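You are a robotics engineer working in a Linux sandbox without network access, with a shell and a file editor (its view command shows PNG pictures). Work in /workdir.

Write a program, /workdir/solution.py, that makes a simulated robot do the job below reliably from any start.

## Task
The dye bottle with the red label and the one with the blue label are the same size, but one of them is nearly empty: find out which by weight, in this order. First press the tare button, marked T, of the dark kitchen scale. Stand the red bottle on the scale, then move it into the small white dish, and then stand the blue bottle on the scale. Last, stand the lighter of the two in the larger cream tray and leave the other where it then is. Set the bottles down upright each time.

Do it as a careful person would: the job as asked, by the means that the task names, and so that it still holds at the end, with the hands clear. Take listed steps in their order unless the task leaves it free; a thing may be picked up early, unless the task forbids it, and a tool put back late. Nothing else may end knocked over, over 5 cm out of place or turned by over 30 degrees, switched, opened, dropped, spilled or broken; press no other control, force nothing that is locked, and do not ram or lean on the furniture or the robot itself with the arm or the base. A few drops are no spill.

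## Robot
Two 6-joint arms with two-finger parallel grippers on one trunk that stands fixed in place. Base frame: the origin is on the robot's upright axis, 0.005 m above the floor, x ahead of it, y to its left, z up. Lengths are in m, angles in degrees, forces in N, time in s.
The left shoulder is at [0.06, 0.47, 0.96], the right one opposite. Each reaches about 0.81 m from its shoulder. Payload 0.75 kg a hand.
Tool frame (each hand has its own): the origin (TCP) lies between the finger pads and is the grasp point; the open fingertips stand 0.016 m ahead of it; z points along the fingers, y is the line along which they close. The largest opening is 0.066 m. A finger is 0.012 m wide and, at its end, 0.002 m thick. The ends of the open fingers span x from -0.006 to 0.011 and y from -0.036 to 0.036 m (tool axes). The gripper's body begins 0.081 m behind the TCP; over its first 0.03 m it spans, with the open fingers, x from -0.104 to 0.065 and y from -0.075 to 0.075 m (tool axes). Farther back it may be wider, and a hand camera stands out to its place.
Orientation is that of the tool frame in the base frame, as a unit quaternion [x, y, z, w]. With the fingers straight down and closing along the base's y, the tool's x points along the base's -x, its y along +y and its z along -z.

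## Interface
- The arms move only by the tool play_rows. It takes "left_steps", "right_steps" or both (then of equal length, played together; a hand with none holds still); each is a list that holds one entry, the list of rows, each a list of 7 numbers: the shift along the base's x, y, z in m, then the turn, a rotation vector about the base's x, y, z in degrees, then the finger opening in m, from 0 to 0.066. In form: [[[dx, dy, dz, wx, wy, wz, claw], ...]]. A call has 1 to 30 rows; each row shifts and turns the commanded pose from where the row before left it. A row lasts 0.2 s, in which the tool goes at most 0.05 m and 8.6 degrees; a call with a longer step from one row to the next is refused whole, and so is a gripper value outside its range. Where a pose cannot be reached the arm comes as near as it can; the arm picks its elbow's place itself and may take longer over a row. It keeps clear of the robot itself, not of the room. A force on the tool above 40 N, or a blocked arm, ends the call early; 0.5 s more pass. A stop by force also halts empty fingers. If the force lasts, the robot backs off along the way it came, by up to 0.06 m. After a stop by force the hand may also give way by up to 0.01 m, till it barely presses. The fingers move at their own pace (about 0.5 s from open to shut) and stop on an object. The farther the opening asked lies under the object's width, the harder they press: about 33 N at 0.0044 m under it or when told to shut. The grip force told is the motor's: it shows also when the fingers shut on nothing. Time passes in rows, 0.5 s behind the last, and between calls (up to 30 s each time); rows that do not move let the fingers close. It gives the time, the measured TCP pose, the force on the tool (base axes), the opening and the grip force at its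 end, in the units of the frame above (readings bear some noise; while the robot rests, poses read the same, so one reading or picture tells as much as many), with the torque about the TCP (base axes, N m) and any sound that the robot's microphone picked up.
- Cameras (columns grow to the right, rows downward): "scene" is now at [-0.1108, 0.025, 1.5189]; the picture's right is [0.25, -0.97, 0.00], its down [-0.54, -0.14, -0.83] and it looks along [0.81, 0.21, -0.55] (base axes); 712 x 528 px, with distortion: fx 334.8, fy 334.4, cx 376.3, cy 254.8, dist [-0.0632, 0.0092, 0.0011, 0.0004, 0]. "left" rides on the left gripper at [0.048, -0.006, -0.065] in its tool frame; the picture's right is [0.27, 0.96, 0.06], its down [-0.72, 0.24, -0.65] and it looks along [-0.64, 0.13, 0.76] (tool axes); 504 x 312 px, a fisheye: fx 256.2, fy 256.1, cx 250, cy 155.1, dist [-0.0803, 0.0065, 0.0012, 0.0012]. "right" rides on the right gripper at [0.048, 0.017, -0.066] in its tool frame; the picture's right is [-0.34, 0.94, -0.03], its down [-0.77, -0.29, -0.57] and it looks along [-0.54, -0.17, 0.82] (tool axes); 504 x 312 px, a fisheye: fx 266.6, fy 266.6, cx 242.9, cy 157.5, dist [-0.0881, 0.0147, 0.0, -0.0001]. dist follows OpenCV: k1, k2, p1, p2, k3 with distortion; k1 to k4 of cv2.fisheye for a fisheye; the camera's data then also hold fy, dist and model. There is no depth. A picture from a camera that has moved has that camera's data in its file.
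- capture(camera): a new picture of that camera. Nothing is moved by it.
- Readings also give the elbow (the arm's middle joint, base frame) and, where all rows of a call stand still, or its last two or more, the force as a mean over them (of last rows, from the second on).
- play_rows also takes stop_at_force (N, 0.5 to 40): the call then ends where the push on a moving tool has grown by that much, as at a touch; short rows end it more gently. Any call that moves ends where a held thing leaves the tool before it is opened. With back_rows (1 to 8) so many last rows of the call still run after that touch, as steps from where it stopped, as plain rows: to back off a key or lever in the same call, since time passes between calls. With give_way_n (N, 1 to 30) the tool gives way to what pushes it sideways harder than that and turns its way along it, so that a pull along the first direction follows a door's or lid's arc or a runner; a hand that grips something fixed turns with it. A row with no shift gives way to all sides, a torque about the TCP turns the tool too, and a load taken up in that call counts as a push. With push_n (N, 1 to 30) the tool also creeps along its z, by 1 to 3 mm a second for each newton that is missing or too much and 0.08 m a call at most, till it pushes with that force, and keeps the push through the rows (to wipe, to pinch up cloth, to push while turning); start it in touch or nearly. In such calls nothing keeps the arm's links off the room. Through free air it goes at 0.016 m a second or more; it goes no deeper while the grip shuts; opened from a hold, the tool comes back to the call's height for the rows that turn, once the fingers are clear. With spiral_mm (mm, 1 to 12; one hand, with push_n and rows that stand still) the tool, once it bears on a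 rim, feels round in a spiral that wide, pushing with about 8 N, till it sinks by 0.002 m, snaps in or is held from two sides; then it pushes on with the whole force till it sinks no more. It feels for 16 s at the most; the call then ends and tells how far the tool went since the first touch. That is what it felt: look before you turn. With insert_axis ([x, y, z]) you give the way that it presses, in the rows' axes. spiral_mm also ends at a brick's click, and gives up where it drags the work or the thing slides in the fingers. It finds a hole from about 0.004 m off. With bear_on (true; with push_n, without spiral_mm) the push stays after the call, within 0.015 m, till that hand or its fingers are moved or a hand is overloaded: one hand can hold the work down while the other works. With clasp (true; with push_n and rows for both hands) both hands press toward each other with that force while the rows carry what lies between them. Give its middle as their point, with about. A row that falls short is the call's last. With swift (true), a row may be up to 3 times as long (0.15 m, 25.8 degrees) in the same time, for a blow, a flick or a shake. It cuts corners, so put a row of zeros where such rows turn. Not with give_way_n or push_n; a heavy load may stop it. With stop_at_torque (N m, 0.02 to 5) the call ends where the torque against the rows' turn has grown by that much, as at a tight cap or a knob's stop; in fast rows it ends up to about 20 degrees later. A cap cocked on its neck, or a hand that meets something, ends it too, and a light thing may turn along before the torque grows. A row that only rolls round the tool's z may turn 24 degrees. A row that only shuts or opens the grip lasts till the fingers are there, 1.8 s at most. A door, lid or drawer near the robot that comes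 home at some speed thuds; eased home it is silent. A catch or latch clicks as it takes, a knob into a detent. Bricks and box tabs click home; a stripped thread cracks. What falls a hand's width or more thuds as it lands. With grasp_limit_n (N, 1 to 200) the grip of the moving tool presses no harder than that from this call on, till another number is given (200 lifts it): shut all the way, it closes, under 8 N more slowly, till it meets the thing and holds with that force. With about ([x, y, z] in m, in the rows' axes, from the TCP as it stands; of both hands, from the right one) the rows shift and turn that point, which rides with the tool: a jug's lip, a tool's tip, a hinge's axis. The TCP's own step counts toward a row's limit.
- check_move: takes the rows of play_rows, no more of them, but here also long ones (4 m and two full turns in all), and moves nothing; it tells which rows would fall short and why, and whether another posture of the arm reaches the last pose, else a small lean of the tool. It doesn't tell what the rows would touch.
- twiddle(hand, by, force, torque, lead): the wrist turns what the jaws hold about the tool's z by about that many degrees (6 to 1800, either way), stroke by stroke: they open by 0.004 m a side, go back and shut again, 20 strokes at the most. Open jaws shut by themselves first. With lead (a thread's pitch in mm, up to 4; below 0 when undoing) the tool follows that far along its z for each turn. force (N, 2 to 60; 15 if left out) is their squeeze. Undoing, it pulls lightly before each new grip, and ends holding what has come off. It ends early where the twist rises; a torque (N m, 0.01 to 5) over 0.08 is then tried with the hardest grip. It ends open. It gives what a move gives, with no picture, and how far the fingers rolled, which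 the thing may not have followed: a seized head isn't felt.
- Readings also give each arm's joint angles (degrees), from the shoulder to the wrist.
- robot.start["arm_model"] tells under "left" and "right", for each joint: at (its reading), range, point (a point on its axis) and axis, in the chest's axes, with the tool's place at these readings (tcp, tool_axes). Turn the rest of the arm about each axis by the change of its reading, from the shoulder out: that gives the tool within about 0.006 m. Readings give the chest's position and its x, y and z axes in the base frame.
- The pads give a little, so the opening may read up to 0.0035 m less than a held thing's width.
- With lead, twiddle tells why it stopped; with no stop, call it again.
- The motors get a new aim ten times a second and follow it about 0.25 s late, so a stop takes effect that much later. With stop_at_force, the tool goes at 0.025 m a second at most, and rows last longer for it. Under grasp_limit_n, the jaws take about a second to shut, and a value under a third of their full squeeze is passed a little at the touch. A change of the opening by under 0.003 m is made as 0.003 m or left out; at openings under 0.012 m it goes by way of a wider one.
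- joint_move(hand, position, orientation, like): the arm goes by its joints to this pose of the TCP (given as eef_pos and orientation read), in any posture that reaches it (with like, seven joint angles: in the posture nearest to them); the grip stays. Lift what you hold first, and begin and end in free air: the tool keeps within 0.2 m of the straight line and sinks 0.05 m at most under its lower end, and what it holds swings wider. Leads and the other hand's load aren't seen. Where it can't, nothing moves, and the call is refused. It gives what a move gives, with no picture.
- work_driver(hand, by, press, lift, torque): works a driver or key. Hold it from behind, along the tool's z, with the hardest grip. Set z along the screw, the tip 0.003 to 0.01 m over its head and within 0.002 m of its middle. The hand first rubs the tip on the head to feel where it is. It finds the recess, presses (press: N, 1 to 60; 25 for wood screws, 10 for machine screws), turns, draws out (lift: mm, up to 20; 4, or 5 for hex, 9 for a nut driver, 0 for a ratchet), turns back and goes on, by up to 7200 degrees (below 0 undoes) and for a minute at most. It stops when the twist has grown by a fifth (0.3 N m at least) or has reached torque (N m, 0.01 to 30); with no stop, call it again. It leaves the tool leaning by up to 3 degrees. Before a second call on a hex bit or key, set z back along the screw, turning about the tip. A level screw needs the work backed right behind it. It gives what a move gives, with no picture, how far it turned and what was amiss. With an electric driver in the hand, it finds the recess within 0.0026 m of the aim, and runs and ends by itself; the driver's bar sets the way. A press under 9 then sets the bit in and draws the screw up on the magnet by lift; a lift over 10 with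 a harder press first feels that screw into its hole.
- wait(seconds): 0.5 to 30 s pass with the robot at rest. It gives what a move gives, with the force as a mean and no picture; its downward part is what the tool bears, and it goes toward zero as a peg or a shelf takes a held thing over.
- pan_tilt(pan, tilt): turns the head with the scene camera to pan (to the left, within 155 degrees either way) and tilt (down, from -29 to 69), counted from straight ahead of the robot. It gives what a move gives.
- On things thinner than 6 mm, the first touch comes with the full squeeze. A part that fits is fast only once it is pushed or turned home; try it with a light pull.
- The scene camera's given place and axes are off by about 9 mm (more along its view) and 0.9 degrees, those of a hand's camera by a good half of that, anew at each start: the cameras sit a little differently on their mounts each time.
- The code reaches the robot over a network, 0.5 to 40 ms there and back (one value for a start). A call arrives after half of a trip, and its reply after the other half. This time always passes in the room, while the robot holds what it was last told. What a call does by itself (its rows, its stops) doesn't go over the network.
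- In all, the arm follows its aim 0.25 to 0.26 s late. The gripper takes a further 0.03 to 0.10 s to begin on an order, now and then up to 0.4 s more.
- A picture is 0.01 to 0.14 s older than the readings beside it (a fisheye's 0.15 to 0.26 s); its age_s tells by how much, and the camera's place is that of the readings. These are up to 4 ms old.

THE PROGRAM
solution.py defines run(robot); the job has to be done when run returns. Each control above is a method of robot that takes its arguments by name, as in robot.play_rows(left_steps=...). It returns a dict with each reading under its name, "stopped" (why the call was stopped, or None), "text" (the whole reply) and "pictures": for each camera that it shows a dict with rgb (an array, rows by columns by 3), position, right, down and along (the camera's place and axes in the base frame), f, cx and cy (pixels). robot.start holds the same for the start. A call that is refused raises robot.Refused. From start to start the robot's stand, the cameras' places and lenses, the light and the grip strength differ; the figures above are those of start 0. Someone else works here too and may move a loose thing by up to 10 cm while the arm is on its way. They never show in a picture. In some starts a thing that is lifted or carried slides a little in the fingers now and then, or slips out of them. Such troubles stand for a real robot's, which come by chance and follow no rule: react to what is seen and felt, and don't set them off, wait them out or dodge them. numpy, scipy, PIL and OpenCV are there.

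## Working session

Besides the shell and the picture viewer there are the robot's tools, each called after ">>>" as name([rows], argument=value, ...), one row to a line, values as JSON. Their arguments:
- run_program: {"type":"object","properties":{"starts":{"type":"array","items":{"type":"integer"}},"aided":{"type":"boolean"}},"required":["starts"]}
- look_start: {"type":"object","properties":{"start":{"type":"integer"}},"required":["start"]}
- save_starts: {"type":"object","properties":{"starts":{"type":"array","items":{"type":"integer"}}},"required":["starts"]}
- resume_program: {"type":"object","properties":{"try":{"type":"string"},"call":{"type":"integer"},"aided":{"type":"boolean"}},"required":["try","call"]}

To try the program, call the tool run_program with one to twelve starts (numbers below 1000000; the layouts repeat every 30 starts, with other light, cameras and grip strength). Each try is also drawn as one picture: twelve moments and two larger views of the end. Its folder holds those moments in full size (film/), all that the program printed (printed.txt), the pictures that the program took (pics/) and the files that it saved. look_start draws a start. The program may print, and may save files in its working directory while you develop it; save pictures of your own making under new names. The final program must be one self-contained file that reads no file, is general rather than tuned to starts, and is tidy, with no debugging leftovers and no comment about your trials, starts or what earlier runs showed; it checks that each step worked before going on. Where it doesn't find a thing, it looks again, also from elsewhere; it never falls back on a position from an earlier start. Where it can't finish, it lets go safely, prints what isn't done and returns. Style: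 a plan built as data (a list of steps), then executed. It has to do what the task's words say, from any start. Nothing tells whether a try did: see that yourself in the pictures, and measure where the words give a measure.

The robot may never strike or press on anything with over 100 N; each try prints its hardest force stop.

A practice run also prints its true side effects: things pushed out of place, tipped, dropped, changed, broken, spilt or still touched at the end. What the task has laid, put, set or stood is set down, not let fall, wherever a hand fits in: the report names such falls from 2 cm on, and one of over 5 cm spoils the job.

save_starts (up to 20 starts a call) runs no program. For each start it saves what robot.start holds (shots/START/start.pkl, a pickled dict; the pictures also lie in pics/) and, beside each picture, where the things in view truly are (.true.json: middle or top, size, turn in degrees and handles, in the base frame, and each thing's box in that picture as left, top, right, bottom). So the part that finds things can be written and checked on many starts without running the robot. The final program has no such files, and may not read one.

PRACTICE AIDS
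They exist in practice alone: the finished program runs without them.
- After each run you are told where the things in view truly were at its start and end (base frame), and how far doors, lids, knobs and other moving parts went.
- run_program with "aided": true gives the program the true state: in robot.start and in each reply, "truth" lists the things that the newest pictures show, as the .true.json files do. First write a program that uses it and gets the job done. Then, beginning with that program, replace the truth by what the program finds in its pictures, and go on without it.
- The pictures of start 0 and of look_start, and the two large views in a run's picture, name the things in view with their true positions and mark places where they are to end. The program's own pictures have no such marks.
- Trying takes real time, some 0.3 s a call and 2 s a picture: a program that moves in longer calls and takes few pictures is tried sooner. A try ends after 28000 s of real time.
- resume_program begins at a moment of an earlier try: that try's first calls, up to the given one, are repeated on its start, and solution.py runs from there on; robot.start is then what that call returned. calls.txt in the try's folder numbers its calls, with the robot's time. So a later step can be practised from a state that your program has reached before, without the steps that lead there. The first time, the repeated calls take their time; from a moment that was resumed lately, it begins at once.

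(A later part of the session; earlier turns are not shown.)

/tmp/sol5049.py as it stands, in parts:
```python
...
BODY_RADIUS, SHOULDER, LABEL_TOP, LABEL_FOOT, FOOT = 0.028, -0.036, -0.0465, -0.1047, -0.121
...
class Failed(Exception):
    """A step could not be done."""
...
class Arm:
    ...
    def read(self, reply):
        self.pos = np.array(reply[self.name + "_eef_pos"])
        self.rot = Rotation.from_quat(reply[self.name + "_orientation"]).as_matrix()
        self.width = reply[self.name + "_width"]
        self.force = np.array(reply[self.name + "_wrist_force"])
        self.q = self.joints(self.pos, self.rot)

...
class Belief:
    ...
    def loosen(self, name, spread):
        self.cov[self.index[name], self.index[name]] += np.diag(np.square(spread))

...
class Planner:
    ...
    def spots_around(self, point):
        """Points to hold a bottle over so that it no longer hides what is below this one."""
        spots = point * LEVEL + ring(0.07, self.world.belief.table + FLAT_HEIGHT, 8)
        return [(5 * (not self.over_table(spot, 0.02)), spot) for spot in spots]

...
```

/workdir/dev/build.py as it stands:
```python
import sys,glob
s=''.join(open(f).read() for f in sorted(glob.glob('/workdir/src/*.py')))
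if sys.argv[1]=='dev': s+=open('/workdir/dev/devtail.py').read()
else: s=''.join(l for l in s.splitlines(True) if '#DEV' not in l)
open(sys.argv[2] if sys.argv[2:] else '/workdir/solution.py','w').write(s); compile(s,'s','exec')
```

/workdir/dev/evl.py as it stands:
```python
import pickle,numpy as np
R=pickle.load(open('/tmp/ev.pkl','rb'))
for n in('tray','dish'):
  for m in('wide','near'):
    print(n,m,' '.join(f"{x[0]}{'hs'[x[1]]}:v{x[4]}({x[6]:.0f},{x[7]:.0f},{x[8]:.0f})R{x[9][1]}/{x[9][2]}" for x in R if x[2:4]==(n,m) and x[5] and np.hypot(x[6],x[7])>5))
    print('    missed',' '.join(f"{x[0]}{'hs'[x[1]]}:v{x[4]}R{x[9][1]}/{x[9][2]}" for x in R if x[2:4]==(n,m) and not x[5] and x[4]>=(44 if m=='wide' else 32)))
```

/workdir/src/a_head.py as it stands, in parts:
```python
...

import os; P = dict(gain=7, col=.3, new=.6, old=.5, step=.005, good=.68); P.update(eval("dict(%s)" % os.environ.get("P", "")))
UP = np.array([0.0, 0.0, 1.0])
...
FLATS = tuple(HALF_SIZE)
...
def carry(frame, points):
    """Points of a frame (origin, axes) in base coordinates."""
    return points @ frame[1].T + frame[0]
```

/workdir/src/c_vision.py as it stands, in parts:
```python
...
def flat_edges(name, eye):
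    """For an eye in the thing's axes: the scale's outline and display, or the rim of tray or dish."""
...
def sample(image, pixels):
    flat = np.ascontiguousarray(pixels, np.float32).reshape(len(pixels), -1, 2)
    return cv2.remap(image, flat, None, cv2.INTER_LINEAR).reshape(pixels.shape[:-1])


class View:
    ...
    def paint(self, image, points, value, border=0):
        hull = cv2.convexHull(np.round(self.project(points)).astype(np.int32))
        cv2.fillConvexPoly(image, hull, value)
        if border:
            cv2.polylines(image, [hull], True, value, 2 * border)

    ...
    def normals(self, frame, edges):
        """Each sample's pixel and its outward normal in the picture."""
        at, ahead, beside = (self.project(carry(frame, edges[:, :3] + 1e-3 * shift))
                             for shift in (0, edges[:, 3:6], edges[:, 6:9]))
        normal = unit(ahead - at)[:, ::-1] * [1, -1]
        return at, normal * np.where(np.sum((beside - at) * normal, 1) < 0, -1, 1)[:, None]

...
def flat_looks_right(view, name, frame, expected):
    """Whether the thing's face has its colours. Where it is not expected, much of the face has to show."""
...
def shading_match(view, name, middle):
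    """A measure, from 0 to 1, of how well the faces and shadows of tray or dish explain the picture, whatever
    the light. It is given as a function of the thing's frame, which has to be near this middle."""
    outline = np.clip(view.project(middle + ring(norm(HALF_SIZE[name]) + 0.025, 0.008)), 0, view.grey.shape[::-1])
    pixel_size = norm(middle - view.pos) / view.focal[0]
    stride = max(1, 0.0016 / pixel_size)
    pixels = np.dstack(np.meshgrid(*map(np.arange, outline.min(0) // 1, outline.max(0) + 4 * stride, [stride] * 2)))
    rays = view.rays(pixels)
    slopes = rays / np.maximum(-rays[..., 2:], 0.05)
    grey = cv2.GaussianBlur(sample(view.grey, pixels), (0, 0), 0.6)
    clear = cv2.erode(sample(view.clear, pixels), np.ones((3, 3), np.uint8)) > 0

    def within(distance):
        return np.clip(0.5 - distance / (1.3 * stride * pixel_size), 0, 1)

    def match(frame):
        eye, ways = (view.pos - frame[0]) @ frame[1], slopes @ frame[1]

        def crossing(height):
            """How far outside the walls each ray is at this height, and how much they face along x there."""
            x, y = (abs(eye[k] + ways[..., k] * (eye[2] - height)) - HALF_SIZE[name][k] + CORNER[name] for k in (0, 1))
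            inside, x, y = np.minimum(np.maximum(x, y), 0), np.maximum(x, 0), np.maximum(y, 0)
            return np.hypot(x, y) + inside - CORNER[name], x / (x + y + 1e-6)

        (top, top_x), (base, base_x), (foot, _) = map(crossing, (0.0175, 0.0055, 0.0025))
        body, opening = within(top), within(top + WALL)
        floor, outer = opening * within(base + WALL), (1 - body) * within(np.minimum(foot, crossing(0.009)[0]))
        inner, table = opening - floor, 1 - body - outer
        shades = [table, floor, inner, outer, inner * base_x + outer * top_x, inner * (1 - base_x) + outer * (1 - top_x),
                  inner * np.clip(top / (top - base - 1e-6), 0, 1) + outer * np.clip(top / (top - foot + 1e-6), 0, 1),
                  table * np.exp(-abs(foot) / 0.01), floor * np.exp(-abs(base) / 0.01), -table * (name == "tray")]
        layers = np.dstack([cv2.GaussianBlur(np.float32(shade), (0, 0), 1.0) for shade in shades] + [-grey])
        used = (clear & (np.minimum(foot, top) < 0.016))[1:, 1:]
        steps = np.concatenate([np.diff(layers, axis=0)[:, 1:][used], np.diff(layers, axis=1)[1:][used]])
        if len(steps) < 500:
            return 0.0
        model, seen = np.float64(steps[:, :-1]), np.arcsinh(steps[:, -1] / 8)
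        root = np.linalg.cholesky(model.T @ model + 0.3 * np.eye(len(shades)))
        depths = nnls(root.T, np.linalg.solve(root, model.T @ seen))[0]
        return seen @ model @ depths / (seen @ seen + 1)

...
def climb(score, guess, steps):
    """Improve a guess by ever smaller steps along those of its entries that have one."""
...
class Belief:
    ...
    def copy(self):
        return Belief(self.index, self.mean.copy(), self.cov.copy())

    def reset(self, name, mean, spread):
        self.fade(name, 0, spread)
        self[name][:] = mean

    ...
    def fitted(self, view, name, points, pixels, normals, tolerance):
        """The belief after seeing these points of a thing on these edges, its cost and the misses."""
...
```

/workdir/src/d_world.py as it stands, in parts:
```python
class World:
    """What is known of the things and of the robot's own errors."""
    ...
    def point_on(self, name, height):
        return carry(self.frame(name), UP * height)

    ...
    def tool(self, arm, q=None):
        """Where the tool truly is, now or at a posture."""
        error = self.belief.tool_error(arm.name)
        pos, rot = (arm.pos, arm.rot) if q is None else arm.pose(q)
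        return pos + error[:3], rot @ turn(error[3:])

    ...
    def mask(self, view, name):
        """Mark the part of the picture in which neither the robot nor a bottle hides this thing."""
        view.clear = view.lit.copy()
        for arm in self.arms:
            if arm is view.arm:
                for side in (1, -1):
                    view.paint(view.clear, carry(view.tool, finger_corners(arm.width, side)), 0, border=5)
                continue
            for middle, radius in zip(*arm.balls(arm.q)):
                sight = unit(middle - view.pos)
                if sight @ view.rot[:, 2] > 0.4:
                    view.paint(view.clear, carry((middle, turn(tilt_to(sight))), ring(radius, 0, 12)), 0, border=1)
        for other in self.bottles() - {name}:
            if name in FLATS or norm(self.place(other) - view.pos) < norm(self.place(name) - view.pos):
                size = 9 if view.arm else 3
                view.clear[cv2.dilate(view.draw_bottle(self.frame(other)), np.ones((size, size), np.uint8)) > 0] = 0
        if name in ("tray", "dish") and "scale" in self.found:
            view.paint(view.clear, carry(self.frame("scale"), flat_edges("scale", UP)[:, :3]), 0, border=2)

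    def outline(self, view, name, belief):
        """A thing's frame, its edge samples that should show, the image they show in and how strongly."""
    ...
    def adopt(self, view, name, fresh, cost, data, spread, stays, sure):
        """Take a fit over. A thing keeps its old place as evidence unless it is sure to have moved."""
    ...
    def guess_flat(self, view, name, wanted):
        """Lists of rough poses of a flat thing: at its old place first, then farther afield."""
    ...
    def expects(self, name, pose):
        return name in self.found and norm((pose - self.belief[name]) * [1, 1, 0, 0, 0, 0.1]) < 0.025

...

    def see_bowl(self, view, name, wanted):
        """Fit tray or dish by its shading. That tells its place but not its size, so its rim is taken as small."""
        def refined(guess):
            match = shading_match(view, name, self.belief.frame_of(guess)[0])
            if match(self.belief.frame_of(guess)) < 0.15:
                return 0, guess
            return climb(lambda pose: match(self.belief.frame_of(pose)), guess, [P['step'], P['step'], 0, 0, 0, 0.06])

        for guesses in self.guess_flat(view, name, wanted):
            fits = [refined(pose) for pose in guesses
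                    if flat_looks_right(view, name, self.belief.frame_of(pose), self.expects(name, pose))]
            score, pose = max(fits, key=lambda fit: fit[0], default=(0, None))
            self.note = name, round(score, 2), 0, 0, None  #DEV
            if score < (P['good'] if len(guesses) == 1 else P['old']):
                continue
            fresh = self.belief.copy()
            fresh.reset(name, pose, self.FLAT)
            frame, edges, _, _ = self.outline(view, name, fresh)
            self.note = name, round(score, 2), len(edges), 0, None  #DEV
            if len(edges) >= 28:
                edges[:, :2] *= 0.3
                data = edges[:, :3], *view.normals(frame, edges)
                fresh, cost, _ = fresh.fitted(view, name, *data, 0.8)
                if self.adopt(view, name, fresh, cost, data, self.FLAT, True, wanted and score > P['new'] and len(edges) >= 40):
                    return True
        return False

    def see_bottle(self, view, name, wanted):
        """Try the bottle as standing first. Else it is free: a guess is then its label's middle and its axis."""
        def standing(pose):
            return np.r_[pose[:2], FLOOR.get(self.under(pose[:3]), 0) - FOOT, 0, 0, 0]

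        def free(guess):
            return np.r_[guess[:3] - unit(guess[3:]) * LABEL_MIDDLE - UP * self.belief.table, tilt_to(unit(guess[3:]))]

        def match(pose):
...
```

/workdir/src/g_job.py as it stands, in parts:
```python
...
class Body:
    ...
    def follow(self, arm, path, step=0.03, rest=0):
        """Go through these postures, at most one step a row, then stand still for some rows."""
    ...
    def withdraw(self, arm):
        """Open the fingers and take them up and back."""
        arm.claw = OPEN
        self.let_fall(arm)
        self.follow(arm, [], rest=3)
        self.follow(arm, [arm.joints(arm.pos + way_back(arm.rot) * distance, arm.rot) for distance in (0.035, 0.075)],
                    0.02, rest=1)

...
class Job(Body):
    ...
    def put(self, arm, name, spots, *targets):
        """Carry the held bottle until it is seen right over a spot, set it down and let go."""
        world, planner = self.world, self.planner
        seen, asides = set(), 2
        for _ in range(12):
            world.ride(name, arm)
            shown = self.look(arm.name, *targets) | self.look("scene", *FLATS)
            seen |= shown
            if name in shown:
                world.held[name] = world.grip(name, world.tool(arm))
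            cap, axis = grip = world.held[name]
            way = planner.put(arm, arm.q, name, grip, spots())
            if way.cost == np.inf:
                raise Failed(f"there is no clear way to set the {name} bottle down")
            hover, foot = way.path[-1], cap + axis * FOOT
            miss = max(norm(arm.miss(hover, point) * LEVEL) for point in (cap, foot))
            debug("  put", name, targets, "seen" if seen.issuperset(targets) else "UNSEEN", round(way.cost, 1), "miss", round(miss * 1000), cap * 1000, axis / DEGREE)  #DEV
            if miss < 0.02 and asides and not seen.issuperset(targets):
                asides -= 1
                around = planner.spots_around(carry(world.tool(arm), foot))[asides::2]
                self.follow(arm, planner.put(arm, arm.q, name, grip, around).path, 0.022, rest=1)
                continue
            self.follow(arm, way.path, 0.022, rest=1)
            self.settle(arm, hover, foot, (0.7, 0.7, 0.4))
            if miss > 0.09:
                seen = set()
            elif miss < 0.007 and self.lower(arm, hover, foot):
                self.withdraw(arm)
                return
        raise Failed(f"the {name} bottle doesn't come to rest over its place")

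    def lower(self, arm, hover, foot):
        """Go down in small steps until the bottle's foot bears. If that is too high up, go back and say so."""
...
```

View /workdir/dev/m.png

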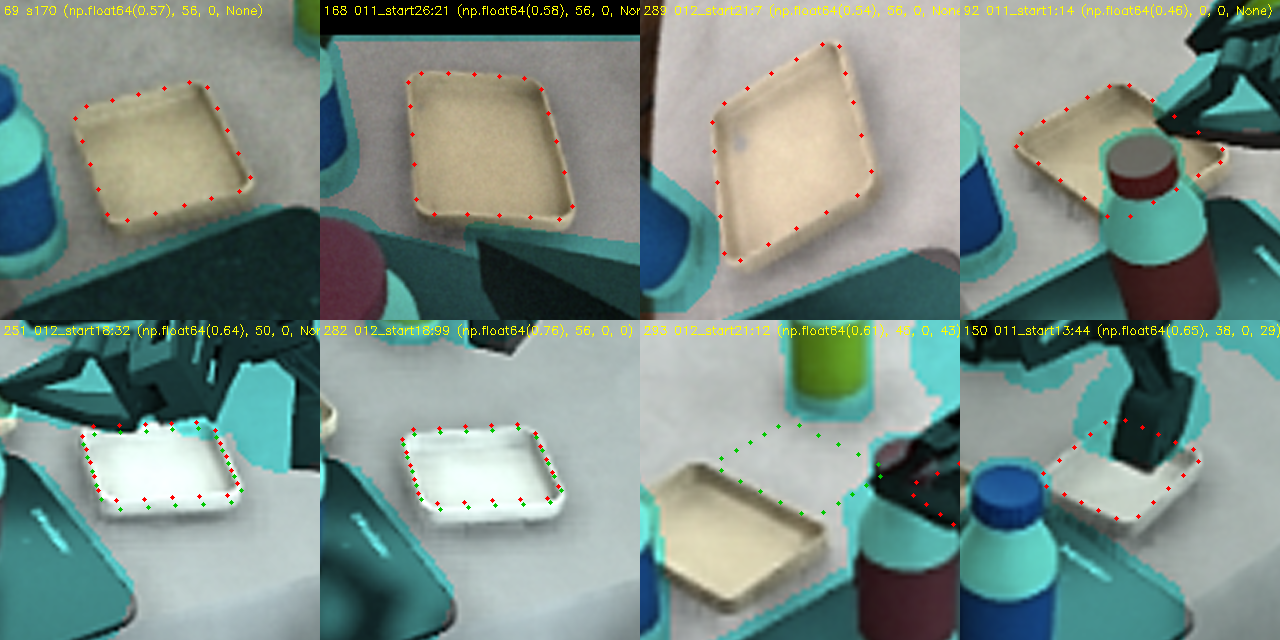

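```bash
cd /workdir && python3 - <<'E'
p='src/c_vision.py'; s=open(p).read()
s=s.replace('''    grey = cv2.GaussianBlur(sample(view.grey, pixels), (0, 0), 0.6)
    clear = cv2.erode(sample(view.clear, pixels), np.ones((3, 3), np.uint8)) > 0
''','''    grey = cv2.GaussianBlur(sample(view.grey + view.tint["yellow"] * (name == "tray") * P['warm'], pixels), (0, 0), P['pre'])
    clear = cv2.erode(sample(view.clear, pixels), np.ones((3, 3), np.uint8)) > 0
    weight = (cv2.GaussianBlur(np.sum(np.square(np.gradient(grey)), 0) * clear, (0, 0), P['sig']) + P['eps'])**-0.5
''')
s=s.replace(''', -table * (name == "tray")]''',']')
s=s.replace('''        used = (clear & (np.minimum(foot, top) < 0.016))[1:, 1:]
        steps = np.concatenate([np.diff(layers, axis=0)[:, 1:][used], np.diff(layers, axis=1)[1:][used]])
''','''        used = (clear & (np.minimum(foot, top) < 0.012) & (np.maximum(base, top) > -0.015))[1:, 1:]
        steps = np.concatenate([(layers[1:, 1:] - other)[used] * weight[1:, 1:, None][used]
                                for other in (layers[:-1, 1:], layers[1:, :-1])])
''')
s=s.replace("np.float64(steps[:, :-1]), np.arcsinh(steps[:, -1] / 8)","np.float64(steps[:, :-1]), steps[:, -1]")
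s=s.replace("(0, 0), 1.0) for shade","(0, 0), np.hypot(P['pre'], .8)) for shade")
open(p,'w').write(s)
p='src/a_head.py'; s=open(p).read()
s=s.replace("gain=7, col=.3, new=.6, old=.5, step=.005, good=.68","gain=7, col=.3, new=.4, old=.4, step=.005, good=.66, warm=.8, pre=.8, sig=5, eps=.5")
open(p,'w').write(s)
E
cat >> dev/evl.py <<'E'
for n in('tray','dish'):
  for sc in (1,0): print(n,sc,np.percentile([x[9][1] for x in R if x[2]==n and x[1]==sc and x[5] and np.hypot(x[6],x[7])<5],[0,2,10,50,90]).round(2))
E
export OMP_NUM_THREADS=1; python3 dev/ev.py | cut -c1-100; python3 dev/evl.py
```

```text
scene tray wide vis 110 missed 107 | found 5 >3mm 0 >5mm 0 med 1.1 bias [-0.3  0.9] [] M [0, 1, 3, 6
scene tray near vis 170 missed 164 | found 8 >3mm 0 >5mm 0 med 1.6 bias [0.1 1.5] [] M [0, 1, 3, 6, 
tray wide 
    missed 0s:v56R0.28/0 1s:v56R0.29/0 3s:v56R0.2/0 6s:v56R0.2/0 7s:v56R0.21/0 8s:v56R0.23/0 9s:v56R0.21/0 10s:v55R0.33/0 11s:v56R0.39/0 14s:v56R0.25/0 15s:v48R0.31/0 18s:v55R0.23/0 20s:v56R0/0 22s:v56R0/0 23s:v47R0/0 24s:v56R0.38/0 26s:v52R0.21/0 28s:v48R0.23/0 30s:v56R0.28/0 31s:v56R0.16/0 32s:v56R0/0 35s:v56R0.28/0 36s:v52R0.26/0 37s:v56R0.2/0 38s:v45R0.26/0 39s:v56R0.31/0 41s:v56R0.2/0 42s:v56R0.19/0 43s:v49R0/0 45s:v56R0/0 46s:v56R0.26/0 47s:v56R0.26/0 48s:v56R0.25/0 50s:v56R0/0 52s:v55R0.26/0 53s:v56R0.25/0 55s:v56R0.24/0 56s:v51R0/0 57s:v56R0.22/0 58s:v56R0.25/0 60s:v56R0.19/0 63s:v56R0/0 64s:v56R0.27/0 65s:v56R0.2/0 66s:v56R0/0 69s:v56R0.24/0 74s:v56R0.23/0 75s:v56R0.29/0 76s:v56R0.3/0 77s:v56R0.19/0 78s:v56R0.23/0 79s:v56R0/0 80s:v56R0.28/0 89s:v56R0.27/0 99h:v49R0.37/0 100s:v56R0.32/0 101s:v56R0.3/0 104s:v45R0.2/0 110s:v47R0.35/0 113s:v47R0.36/0 117s:v46R0.22/0 127s:v46R0.21/0 128s:v46R0.22/0 133s:v46R0.22/0 134h:v55R0.4/0 135s:v46R0.24/0 136s:v46R0.24/0 137h:v46R0.3/0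 138h:v45R0.28/0 139s:v44R0.25/0 144s:v55R0.3/0 147s:v55R0.3/0 149s:v44R0.29/0 152s:v55R0.24/0 153s:v53R0.21/0 159s:v53R0.19/0 168h:v56R0.36/0 171h:v47R0.4/0 172s:v53R0.22/0 173s:v53R0.22/0 174h:v47R0.33/0 175h:v46R0.32/0 176s:v51R0.22/0 183s:v47R0.27/0 191s:v56R0.39/0 197h:v48R0.39/0 199s:v56R0.39/0 200h:v44R0.3/0 206h:v44R0.39/0 224h:v52R0.3/0 228s:v55R0.24/0 229h:v55R0.37/0 232s:v56R0/0 234s:v56R0.25/0 236s:v56R0.25/0 238s:v56R0.25/0 239s:v56R0.25/0 245s:v56R0.25/0 248s:v56R0.24/0 258h:v47R0.38/0 259s:v56R0.25/0 262s:v44R0.28/0 266h:v46R0.38/0 267s:v56R0.25/0 268s:v56R0.25/0 279h:v45R0.35/0 285h:v56R0.28/0 289h:v56R0.37/0 290h:v56R0.39/0 292h:v56R0.31/0 295h:v56R0.29/0 298h:v46R0.26/0 312h:v56R0.32/0 316s:v56R0.28/0 318s:v56R0.27/0 319s:v56R0.26/0 324s:v44R0.33/0 325s:v44R0.37/0 326s:v44R0.38/0 327s:v56R0.23/0 332s:v56R0.23/0 344h:v48R0.32/0 345h:v47R0.29/0 346s:v56R0.26/0 359s:v56R0.29/0 364s:v56R0.28/0 367s:v53R0.29/0 375s:v56R0.29/0 376s:v56R0.31/0 377h:v46R0.25/0 378h:v44R0.21/0 379s:v55R0.29/0 384s:v52R0.39/0 392s:v55R0.24/0
tray near 
    missed 0s:v56R0.28/0 1s:v56R0.29/0 3s:v56R0.2/0 6s:v56R0.2/0 7s:v56R0.21/0 8s:v56R0.23/0 9s:v56R0.21/0 10s:v55R0.33/0 11s:v56R0.39/0 12s:v40R0.28/0 13s:v42R0.21/0 14s:v56R0.24/0 15s:v48R0.31/0 18s:v55R0.23/0 20s:v56R0.21/0 22s:v56R0/0 23s:v47R0/0 24s:v56R0.38/0 26s:v52R0.21/0 27s:v34R0/0 28s:v48R0/0 29s:v33R0/0 30s:v56R0.28/0 31s:v56R0.16/0 32s:v56R0.21/0 33s:v43R0.19/0 35s:v56R0.28/0 36s:v52R0.26/0 37s:v56R0.21/0 38s:v45R0.26/0 39s:v56R0.31/0 40s:v40R0/0 41s:v56R0.21/0 42s:v56R0.19/0 43s:v49R0/0 44s:v38R0/0 45s:v56R0/0 46s:v56R0.25/0 47s:v56R0.26/0 48s:v56R0.24/0 49s:v42R0.34/0 50s:v56R0/0 51s:v34R0.3/0 52s:v55R0.26/0 53s:v56R0.25/0 54s:v32R0.24/0 55s:v56R0.24/0 56s:v51R0/0 57s:v56R0.22/0 58s:v56R0.25/0 60s:v56R0.19/0 61s:v32R0/0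 62s:v34R0/0 63s:v56R0/0 64s:v56R0.27/0 65s:v56R0.2/0 66s:v56R0/0 67s:v37R0.32/0 68s:v37R0.33/0 69s:v56R0.25/0 72s:v34R0.25/0 74s:v56R0.23/0 75s:v56R0.29/0 76s:v56R0.3/0 77s:v56R0.19/0 78s:v56R0.23/0 79s:v56R0/0 80s:v56R0.28/0 81h:v43R0.29/0 87h:v38R0.4/0 89s:v56R0.28/0 90h:v36R0.29/0 92s:v40R0.19/0 93h:v32R0.26/0 97h:v34R0.29/0 99h:v49R0.38/0 100s:v56R0.32/0 101s:v56R0.3/0 104s:v45R0.2/0 106s:v37R0.2/0 107h:v32R0.35/0 110s:v47R0.35/0 113s:v47R0.36/0 114s:v36R0.35/0 115s:v34R0.3/0 116s:v34R0.3/0 117s:v46R0.22/0 121h:v39R0.27/0 122s:v41R0.2/0 125h:v37R0.31/0 126h:v36R0.28/0 127s:v46R0.22/0 128s:v46R0.22/0 130s:v37R0.2/0 131h:v40R0.2/0 132h:v36R0.22/0 133s:v46R0.22/0 134h:v55R0.4/0 135s:v46R0.23/0 136s:v46R0.24/0 137h:v46R0.3/0 138h:v45R0.28/0 139s:v44R0.25/0 144s:v55R0.3/0 146h:v42R0.39/0 147s:v55R0.3/0 149s:v44R0.29/0 150s:v37R0.3/0 151s:v35R0.3/0 152s:v55R0.24/0 153s:v53R0.21/0 154h:v32R0.36/0 159s:v53R0.19/0 168h:v56R0.38/0 169h:v43R0.35/0 170s:v36R0.19/0 171h:v47R0.4/0 172s:v53R0.23/0 173s:v53R0.22/0 174h:v47R0.33/0 175h:v46R0.32/0 176s:v51R0.22/0 181h:v33R0/0 183s:v47R0.27/0 186s:v37R0.2/0 188s:v35R0.26/0 189s:v35R0.34/0 190s:v35R0.33/0 191s:v56R0.39/0 197h:v48R0.39/0 199s:v56R0.39/0 200h:v44R0.29/0 202s:v36R0.36/0 203h:v37R0.31/0 204h:v38R0.33/0 206h:v44R0.4/0 211s:v40R0.35/0 213s:v36R0.36/0 214h:v37R0.34/0 216h:v38R0.4/0 224h:v52R0.29/0 226h:v42R0.3/0 228s:v55R0.24/0 229h:v55R0.37/0 232s:v56R0.23/0 234s:v56R0.25/0 236s:v56R0.25/0 238s:v56R0.25/0 239s:v56R0.25/0 245s:v56R0.25/0 248s:v56R0.24/0 249h:v36R0.27/0 250s:v34R0.22/0 251s:v39R0.26/0 256h:v33R0.29/0 257s:v32R0.22/0 258h:v47R0.38/0 259s:v56R0.25/0 261s:v35R0.19/0 262s:v44R0.28/0 264h:v33R0.28/0 265s:v32R0.22/0 266h:v46R0.38/0 267s:v56R0.25/0 268s:v56R0.25/0 271s:v36R0.21/0 272s:v34R0.24/0 273s:v39R0.28/0 274h:v33R0.35/0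 277s:v43R0.28/0 279h:v45R0.35/0 280s:v43R0.28/0 284s:v41R0/0 285h:v56R0.28/0 289h:v56R0.37/0 290h:v56R0.39/0 291s:v41R0.23/0 292h:v56R0.31/0 293s:v41R0.25/0 294s:v41R0.24/0 295h:v56R0.29/0 296h:v36R0.34/0 298h:v46R0.26/0 299h:v42R0.23/0 300h:v36R0.22/0 301s:v41R0.25/0 303s:v41R0.25/0 304s:v41R0.24/0 307s:v41R0.24/0 312h:v56R0.32/0 316s:v56R0.28/0 318s:v56R0.27/0 319s:v56R0.27/0 324s:v44R0.33/0 325s:v44R0.37/0 326s:v44R0.38/0 327s:v56R0.23/0 330s:v37R0/0 332s:v56R0.23/0 342s:v43R0.22/0 343s:v43R0.27/0 344h:v48R0.32/0 345h:v47R0.29/0 346s:v56R0.26/0 351s:v43R0.3/0 354s:v38R0.28/0 359s:v56R0.29/0 364s:v56R0.28/0 367s:v53R0.28/0 375s:v56R0.29/0 376s:v56R0.31/0 377h:v46R0.24/0 378h:v44R0.21/0 379s:v55R0.3/0 384s:v52R0.4/0 390s:v39R0.36/0 391s:v39R0.34/0 392s:v55R0.25/0
dish wide 
    missed 0s:v52R0.33/0 5s:v56R0.22/0 8s:v44R0/0 10s:v52R0.35/0 16s:v52R0.33/0 17s:v56R0.25/0 21s:v45R0.25/0 22s:v45R0.24/0 24s:v53R0.37/0 27s:v44R0.24/0 40s:v51R0.19/0 43s:v56R0.24/0 47s:v52R0.22/0 54s:v44R0.2/0 55s:v56R0.29/0 57s:v51R0.29/0 64s:v50R0.3/0 72s:v54R0.2/0 114s:v56R0.26/0 115s:v56R0.26/0 116s:v56R0.26/0 123h:v56R0.3/0 129h:v56R0.3/0 151s:v54R0.24/0 154h:v56R0.35/0 163h:v56R0.31/0 164s:v56R0/0 165s:v56R0.21/0 166h:v56R0.32/0 167h:v50R0.32/0 172s:v45R0/0 188s:v56R0.17/0 189s:v56R0.21/0 190s:v56R0.21/0 192h:v56R0.22/0 197h:v50R0.28/0 198h:v48R0.28/0 218s:v44R0.27/0 219s:v56R0.32/0 221s:v56R0.28/0 222s:v56R0.31/0 223s:v56R0.31/0 224h:v54R0.37/0 225s:v56R0.35/0 226h:v52R0.36/0 227s:v56R0.35/0 232s:v56R0.25/0 234s:v56R0.23/0 236s:v56R0/0 238s:v56R0/0 239s:v47R0/0 245s:v47R0/0 246h:v56R0.32/0 247h:v54R0.27/0 248s:v56R0/0 262s:v56R0.26/0 280s:v44R0/0 281s:v56R0/0 282s:v56R0.23/0 283s:v56R0.25/0 284s:v45R0.24/0 289h:v44R0.31/0 317h:v48R0.29/0 327s:v51R0.22/0 328h:v56R0.33/0 330s:v51R0.22/0 332s:v51R0.22/0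 336h:v56R0.33/0 337s:v53R0.24/0 338s:v56R0.25/0 339h:v56R0.33/0 341s:v56R0.25/0 355s:v56R0.24/0 357s:v56R0.25/0 358s:v56R0.25/0 359s:v52R0.32/0 364s:v52R0.32/0 369s:v56R0.3/0 370s:v56R0.31/0 371h:v44R0.29/0 373s:v56R0.29/0 388h:v56R0.36/0 389s:v56R0.3/0 390s:v56R0.31/0 391s:v56R0.3/0
dish near 
    missed 0s:v52R0.33/0 2s:v36R0.24/0 4s:v32R0.22/0 5s:v56R0/0 6s:v33R0/0 7s:v36R0/0 8s:v44R0.17/0 9s:v34R0.19/0 10s:v52R0.35/0 11s:v38R0.32/0 14s:v32R0.27/0 16s:v52R0.33/0 17s:v56R0.25/0 18s:v36R0/0 19s:v33R0.16/0 20s:v34R0.35/0 21s:v45R0.25/0 22s:v45R0.24/0 24s:v53R0.37/0 25s:v38R0.29/0 27s:v44R0.24/0 34s:v43R0.21/0 36s:v36R0.16/0 38s:v36R0.29/0 39s:v35R0.26/0 40s:v51R0.2/0 43s:v56R0.23/0 44s:v33R0.19/0 47s:v52R0.22/0 48s:v38R0.17/0 50s:v32R0.27/0 52s:v34R0/0 53s:v35R0.22/0 54s:v44R0.2/0 55s:v56R0.29/0 56s:v43R0.21/0 57s:v51R0.29/0 59s:v40R0.33/0 62s:v34R0.18/0 63s:v33R0.21/0 64s:v50R0.3/0 65s:v36R0/0 69s:v32R0.23/0 72s:v54R0.2/0 73s:v42R0.25/0 76s:v33R0.33/0 77s:v34R0/0 78s:v32R0.21/0 79s:v33R0.24/0 92s:v36R0.3/0 95s:v42R0.29/0 100s:v41R0.27/0 101s:v33R0.25/0 104s:v33R0/0 110s:v33R0.25/0 111h:v37R0/0 112h:v35R0.21/0 113s:v40R0.31/0 114s:v56R0.26/0 115s:v56R0.26/0 116s:v56R0.26/0 117s:v42R0.2/0 122s:v42R0.2/0 123h:v56R0.31/0 124h:v37R0.24/0 125h:v43R0.25/0 126h:v40R0.24/0 127s:v41R0.21/0 128s:v32R0.29/0 129h:v56R0.29/0 135s:v40R0.23/0 140h:v34R0.26/0 143h:v33R0/0 145h:v42R0/0 146h:v42R0/0 147s:v39R0/0 149s:v41R0.25/0 150s:v36R0.16/0 151s:v54R0.24/0 152s:v35R0/0 153s:v33R0/0 154h:v56R0.34/0 159s:v33R0.19/0 163h:v56R0.3/0 164s:v56R0.21/0 165s:v56R0/0 166h:v56R0.32/0 167h:v50R0.32/0 172s:v45R0/0 173s:v35R0/0 176s:v34R0.26/0 178s:v35R0/0 179s:v34R0.26/0 183s:v32R0/0 184h:v32R0.33/0 186s:v42R0/0 187h:v38R0.39/0 188s:v56R0.21/0 189s:v56R0.2/0 190s:v56R0.18/0 191s:v37R0.33/0 192h:v56R0.25/0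 197h:v50R0.28/0 198h:v48R0.28/0 199s:v34R0.34/0 207s:v43R0.25/0 208s:v37R0.25/0 211s:v38R0.25/0 215s:v39R0.25/0 216h:v34R0.18/0 218s:v44R0.27/0 219s:v56R0.32/0 221s:v56R0.28/0 222s:v56R0.31/0 223s:v56R0.31/0 224h:v54R0.37/0 225s:v56R0.35/0 226h:v52R0.36/0 227s:v56R0.35/0 228s:v35R0.19/0 230h:v32R0.26/0 232s:v56R0.25/0 234s:v56R0.23/0 236s:v56R0.24/0 238s:v56R0.23/0 239s:v47R0/0 244s:v39R0.2/0 245s:v47R0/0 246h:v56R0.31/0 247h:v54R0.27/0 248s:v56R0.24/0 251s:v43R0.18/0 254s:v33R0.2/0 259s:v42R0/0 262s:v56R0.26/0 267s:v42R0/0 280s:v44R0/0 281s:v56R0.22/0 282s:v56R0/0 283s:v56R0.25/0 284s:v45R0.24/0 289h:v44R0.32/0 290h:v43R0.32/0 291s:v40R0.27/0 292h:v42R0.27/0 295h:v36R0.3/0 303s:v40R0.24/0 314h:v38R0.26/0 315h:v39R0.27/0 317h:v48R0.29/0 322s:v32R0/0 324s:v35R0/0 325s:v35R0/0 326s:v35R0/0 327s:v51R0.22/0 328h:v56R0.33/0 330s:v51R0.22/0 332s:v51R0.22/0 336h:v56R0.34/0 337s:v53R0.25/0 338s:v56R0.25/0 339h:v56R0.33/0 340h:v37R0.28/0 341s:v56R0.25/0 342s:v41R0/0 343s:v32R0/0 346s:v32R0/0 347h:v37R0.22/0 348s:v32R0.22/0 349s:v32R0.24/0 350h:v38R0.24/0 351s:v32R0/0 352h:v34R0.25/0 353h:v33R0.22/0 354s:v40R0/0 355s:v56R0.24/0 357s:v56R0.25/0 358s:v56R0.25/0 359s:v52R0.32/0 364s:v52R0.32/0 368h:v40R0.24/0 369s:v56R0.3/0 370s:v56R0.31/0 371h:v44R0.29/0 372h:v40R0.26/0 373s:v56R0.29/0 375s:v41R0.22/0 385h:v33R0.24/0 386h:v32R0.23/0 387s:v40R0.3/0 388h:v56R0.36/0 389s:v56R0.3/0 390s:v56R0.31/0 391s:v56R0.31/0 392s:v35R0/0 393h:v37R0.22/0 394h:v40R0.27/0 395h:v32R0.28/0
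tray 1 [0.4  0.4  0.41 0.42 0.44]
tray 0 [0.4  0.4  0.4  0.41 0.44]Traceback (most recent call last):
  File "/workdir/dev/ev.py", line 31, in <module>
    r=[x for x in R if x[1:4]==(sc,n,mode)]; v=[x for x in r if x[4]>=(44 if mode=='wide' else 32)]; ok=[x for x in r if x[5]]; e=np.array([x[6:8] for x in ok]); d=norm(e,axis=1)
                                                                                                                                                                    ~~~~^^^^^^^^^^
    return sqrt(add.reduce(s, axis=axis, keepdims=keepdims))
                ~~~~~~~~~~^^^^^^^^^^^^^^^^^^^^^^^^^^^^^^^^^
numpy.exceptions.AxisError: axis 1 is out of bounds for array of dimension 1
Traceback (most recent call last):
  File "/workdir/dev/evl.py", line 8, in <module>
    for sc in (1,0): print(n,sc,np.percentile([x[9][1] for x in R if x[2]==n and x[1]==sc and x[5] and np.hypot(x[6],x[7])<5],[0,2,10,50,90]).round(2))
                                ~~~~~~~~~~~~~^^^^^^^^^^^^^^^^^^^^^^^^^^^^^^^^^^^^^^^^^^^^^^^^^^^^^^^^^^^^^^^^^^^^^^^^^^^^^^^^^^^^^^^^^^^^^^^^
IndexError: index -1 is out of bounds for axis 0 with size 0
```

```bash
cd /workdir && sed -i 's/model.T @ model + 0.3 \* np.eye/model.T @ model + 0.001 * np.eye/' src/c_vision.py; export OMP_NUM_THREADS=1; python3 dev/ev.py 2>&1| cut -c1-100|tail -9; python3 dev/evl.py 2>&1| cut -c1-900 | tail -12
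```

```text
scene tray wide vis 110 missed 0 | found 132 >3mm 0 >5mm 0 med 1.1 bias [-0.   0.5] [] M []
scene tray near vis 170 missed 2 | found 191 >3mm 6 >5mm 2 med 1.2 bias [-0.   0.5] [(357, 5), (358,
scene dish wide vis 65 missed 0 | found 85 >3mm 6 >5mm 1 med 1.5 bias [-0.1  0.1] [(23, 209)] M []
scene dish near vis 148 missed 1 | found 190 >3mm 22 >5mm 9 med 1.4 bias [0.3 0.1] [(149, 5), (282, 
hand  tray wide vis 32 missed 0 | found 39 >3mm 2 >5mm 0 med 1.2 bias [0.2 0.2] [] M []
hand  tray near vis 61 missed 1 | found 73 >3mm 4 >5mm 0 med 1.0 bias [0.2 0.1] [] M [181]
hand  dish wide vis 20 missed 0 | found 27 >3mm 2 >5mm 0 med 1.5 bias [ 0.4 -0.2] [] M []
hand  dish near vis 50 missed 0 | found 57 >3mm 13 >5mm 0 med 1.8 bias [0.6 0.1] [] M []
258
tray wide 
    missed 
tray near 357s:v31(3,4,0)R0.71/31 358s:v31(3,4,1)R0.7/30
    missed 106s:v37R0.52/31 181h:v33R0.54/29 354s:v38R0.67/32
dish wide 23s:v8(209,-1,-52)R0.49/44
    missed 
dish near 149s:v41(-5,-2,3)R0.76/42 282s:v56(-5,1,1)R0.8/56 283s:v56(-5,1,2)R0.8/56 293s:v0(28,129,-77)R0.57/43 301s:v0(30,130,-78)R0.55/47 313s:v12(65,156,19)R0.42/44 316s:v22(26,113,5)R0.43/39 318s:v9(22,124,-77)R0.44/43 319s:v20(26,114,5)R0.41/39
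    missed 251s:v43R0.67/38
tray 1 [0.5  0.56 0.62 0.71 0.79]
tray 0 [0.45 0.51 0.61 0.73 0.81]
dish 1 [0.56 0.64 0.69 0.77 0.81]
dish 0 [0.62 0.63 0.65 0.75 0.81]
```

```bash
cd /workdir && python3 - <<'E'
import re
p='src/d_world.py'; s=open(p).read()
s=s.replace('''        if name in ("tray", "dish") and "scale" in self.found:
            view.paint(view.clear, carry(self.frame("scale"), flat_edges("scale", UP)[:, :3]), 0, border=2)
''','''        for other in self.found.intersection(FLATS[:FLATS.index(name)] if name in FLATS else ()):
            view.paint(view.clear, carry(self.frame(other), flat_edges(other, UP)[:, :3]), 0, border=2)
''').replace("neither the robot nor a bottle hides this thing","neither the robot nor another thing hides this one")
a=s.index('    def see_bowl('); b=s.index('    def see_bottle(')
s=s[:a]+'''    def see_bowl(self, view, name, wanted):
        """Fit tray or dish by its shading. As that doesn't measure its size, the filter gets a shrunken rim."""
        def refined(guess):
            match = shading_match(view, name, frame_of(guess)[0])
            if match(frame_of(guess)) < 0.15:
                return 0, guess
            return climb(lambda pose: match(frame_of(pose)), guess, [0.004, 0.004, 0, 0, 0, 0.06])

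        frame_of = self.belief.frame_of
        for guesses in self.guess_flat(view, name, wanted):
            fits = [refined(pose) for pose in guesses if flat_looks_right(view, name, frame_of(pose), self.expects(name, pose))]
            score, pose = max(fits, key=lambda fit: fit[0] + 0.06 * self.expects(name, fit[1]), default=(0, None))
            self.note = name, round(float(score), 2), 0, 0, None  #DEV
            if score < (0.66 if len(guesses) == 1 else 0.5):
                continue
            fresh = self.belief.copy()
            fresh.reset(name, pose, self.FLAT)
            frame, edges, _, _ = self.outline(view, name, fresh)
            self.note = name, round(float(score), 2), len(edges), 0, None  #DEV
            if len(edges) >= 28:
                edges[:, :2] *= 0.3
                data = edges[:, :3], *view.normals(frame, edges)
                fresh, cost, _ = fresh.fitted(view, name, *data, 0.8)
                if self.adopt(view, name, fresh, cost, data, self.FLAT, True, wanted and score > 0.58 and len(edges) >= 40):
                    return True
        return False

'''+s[b:]
open(p,'w').write(s)
p='src/c_vision.py'; s=open(p).read()
s=s.replace("np.hypot(P['pre'], .8)","1.1")
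for k,v in dict(gain=7,col=.3,warm=.8,pre=.8,sig=5,eps=.5).items(): s=s.replace(f"P['{k}']",str(v))
open(p,'w').write(s)
p='src/a_head.py'; s=open(p).read()
s=re.sub(r"import os; P = .*\n","",s); open(p,'w').write(s)
E
grep -n "P\['" src/*.py; export OMP_NUM_THREADS=1; python3 dev/ev.py 2>&1| cut -c1-100|tail -9; python3 dev/evl.py 2>&1| cut -c1-600 | head -8; python3 dev/build.py dev; cat dev/o.sh
```

```text
scene tray wide vis 110 missed 3 | found 128 >3mm 1 >5mm 0 med 1.0 bias [-0.   0.4] [] M [36, 58, 10
scene tray near vis 170 missed 1 | found 191 >3mm 5 >5mm 1 med 1.2 bias [0.1 0.5] [(68, 11)] M [106]
scene dish wide vis 65 missed 0 | found 84 >3mm 6 >5mm 1 med 1.5 bias [0.1 0.1] [(149, 5)] M []
scene dish near vis 148 missed 1 | found 185 >3mm 12 >5mm 1 med 1.5 bias [0.4 0.3] [(63, 5)] M [251]
hand  tray wide vis 32 missed 3 | found 35 >3mm 2 >5mm 0 med 0.9 bias [0.3 0.1] [] M [285, 295, 298]
hand  tray near vis 61 missed 2 | found 72 >3mm 4 >5mm 1 med 1.0 bias [0.3 0.2] [(317, 5)] M [181, 3
hand  dish wide vis 20 missed 0 | found 27 >3mm 2 >5mm 0 med 1.3 bias [ 0.2 -0.1] [] M []
hand  dish near vis 50 missed 0 | found 56 >3mm 10 >5mm 1 med 1.6 bias [ 0.6 -0.1] [(279, 5)] M []
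251
tray wide 
    missed 36s:v52R0.53/52 58s:v56R0.56/56 104s:v45R0.55/45 285h:v56R0.54/56 295h:v56R0.52/56 298h:v46R0.51/46
tray near 68s:v37(5,9,1)R0.71/34 317h:v30(-0,5,1)R0.6/31
    missed 106s:v37R0.52/31 181h:v33R0.54/29 300h:v36R0.43/0
dish wide 149s:v41(-5,-2,4)R0.76/42
    missed 
dish near 63s:v33(-4,-2,3)R0.64/30 279h:v18(-5,1,1)R0.75/29
    missed 251s:v43R0.65/39
grep -v "^   go.*  $" /workdir/runs/$1/out.txt | awk '/^   (lower|press)/{printf "%s",$0; p=1; next}{if(p)print ""; p=0; print}' | sed 's/   lower/ L/g; s/   press/ P/g'| cut -c1-220
```

```bash
cd /workdir && python3 - <<'E'
p='src/d_world.py'; s=open(p).read()
s=s.replace('''                if self.adopt(view, name, fresh, cost, data, self.FLAT, True, wanted and score > 0.58 and len(edges) >= 40):
''','''                sure = wanted and len(edges) >= 40 and (name == "tray" or score > 0.58)
                if self.adopt(view, name, fresh, cost, data, self.FLAT, True, sure):
''')
open(p,'w').write(s)
p='src/g_job.py'; s=open(p).read()
s=s.replace('''                around = planner.spots_around(carry(world.tool(arm), foot))[asides::2]
                self.follow(arm, planner.put(arm, arm.q, name, grip, around).path, 0.022, rest=1)
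''','''                self.step_aside(arm, name, asides)
''')
s=s.replace('''            elif miss < 0.007 and self.lower(arm, hover, foot):
                self.withdraw(arm)
                return
        raise Failed(f"the {name} bottle doesn't come to rest over its place")
''','''            elif miss < 0.007:
                if self.lower(arm, hover, foot):
                    self.withdraw(arm)
                    return
                for target in targets:
                    world.belief.loosen(target, World.FLAT / 3)
                self.step_aside(arm, name, number)
        raise Failed(f"the {name} bottle doesn't come to rest over its place")

    def step_aside(self, arm, name, choice):
        """Carry the held bottle a little way off, so that the cameras see what was below it."""
        spots = self.planner.spots_around(self.world.point_on(name, FOOT))[choice % 2::2]
        self.follow(arm, self.planner.put(arm, arm.q, name, self.world.held[name], spots).path, 0.022, rest=1)
''').replace('''        for _ in range(12):
            world.ride''','''        for number in range(14):
            world.ride''')
open(p,'w').write(s)
E
python3 dev/build.py dev
```

```text
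(no output)
```

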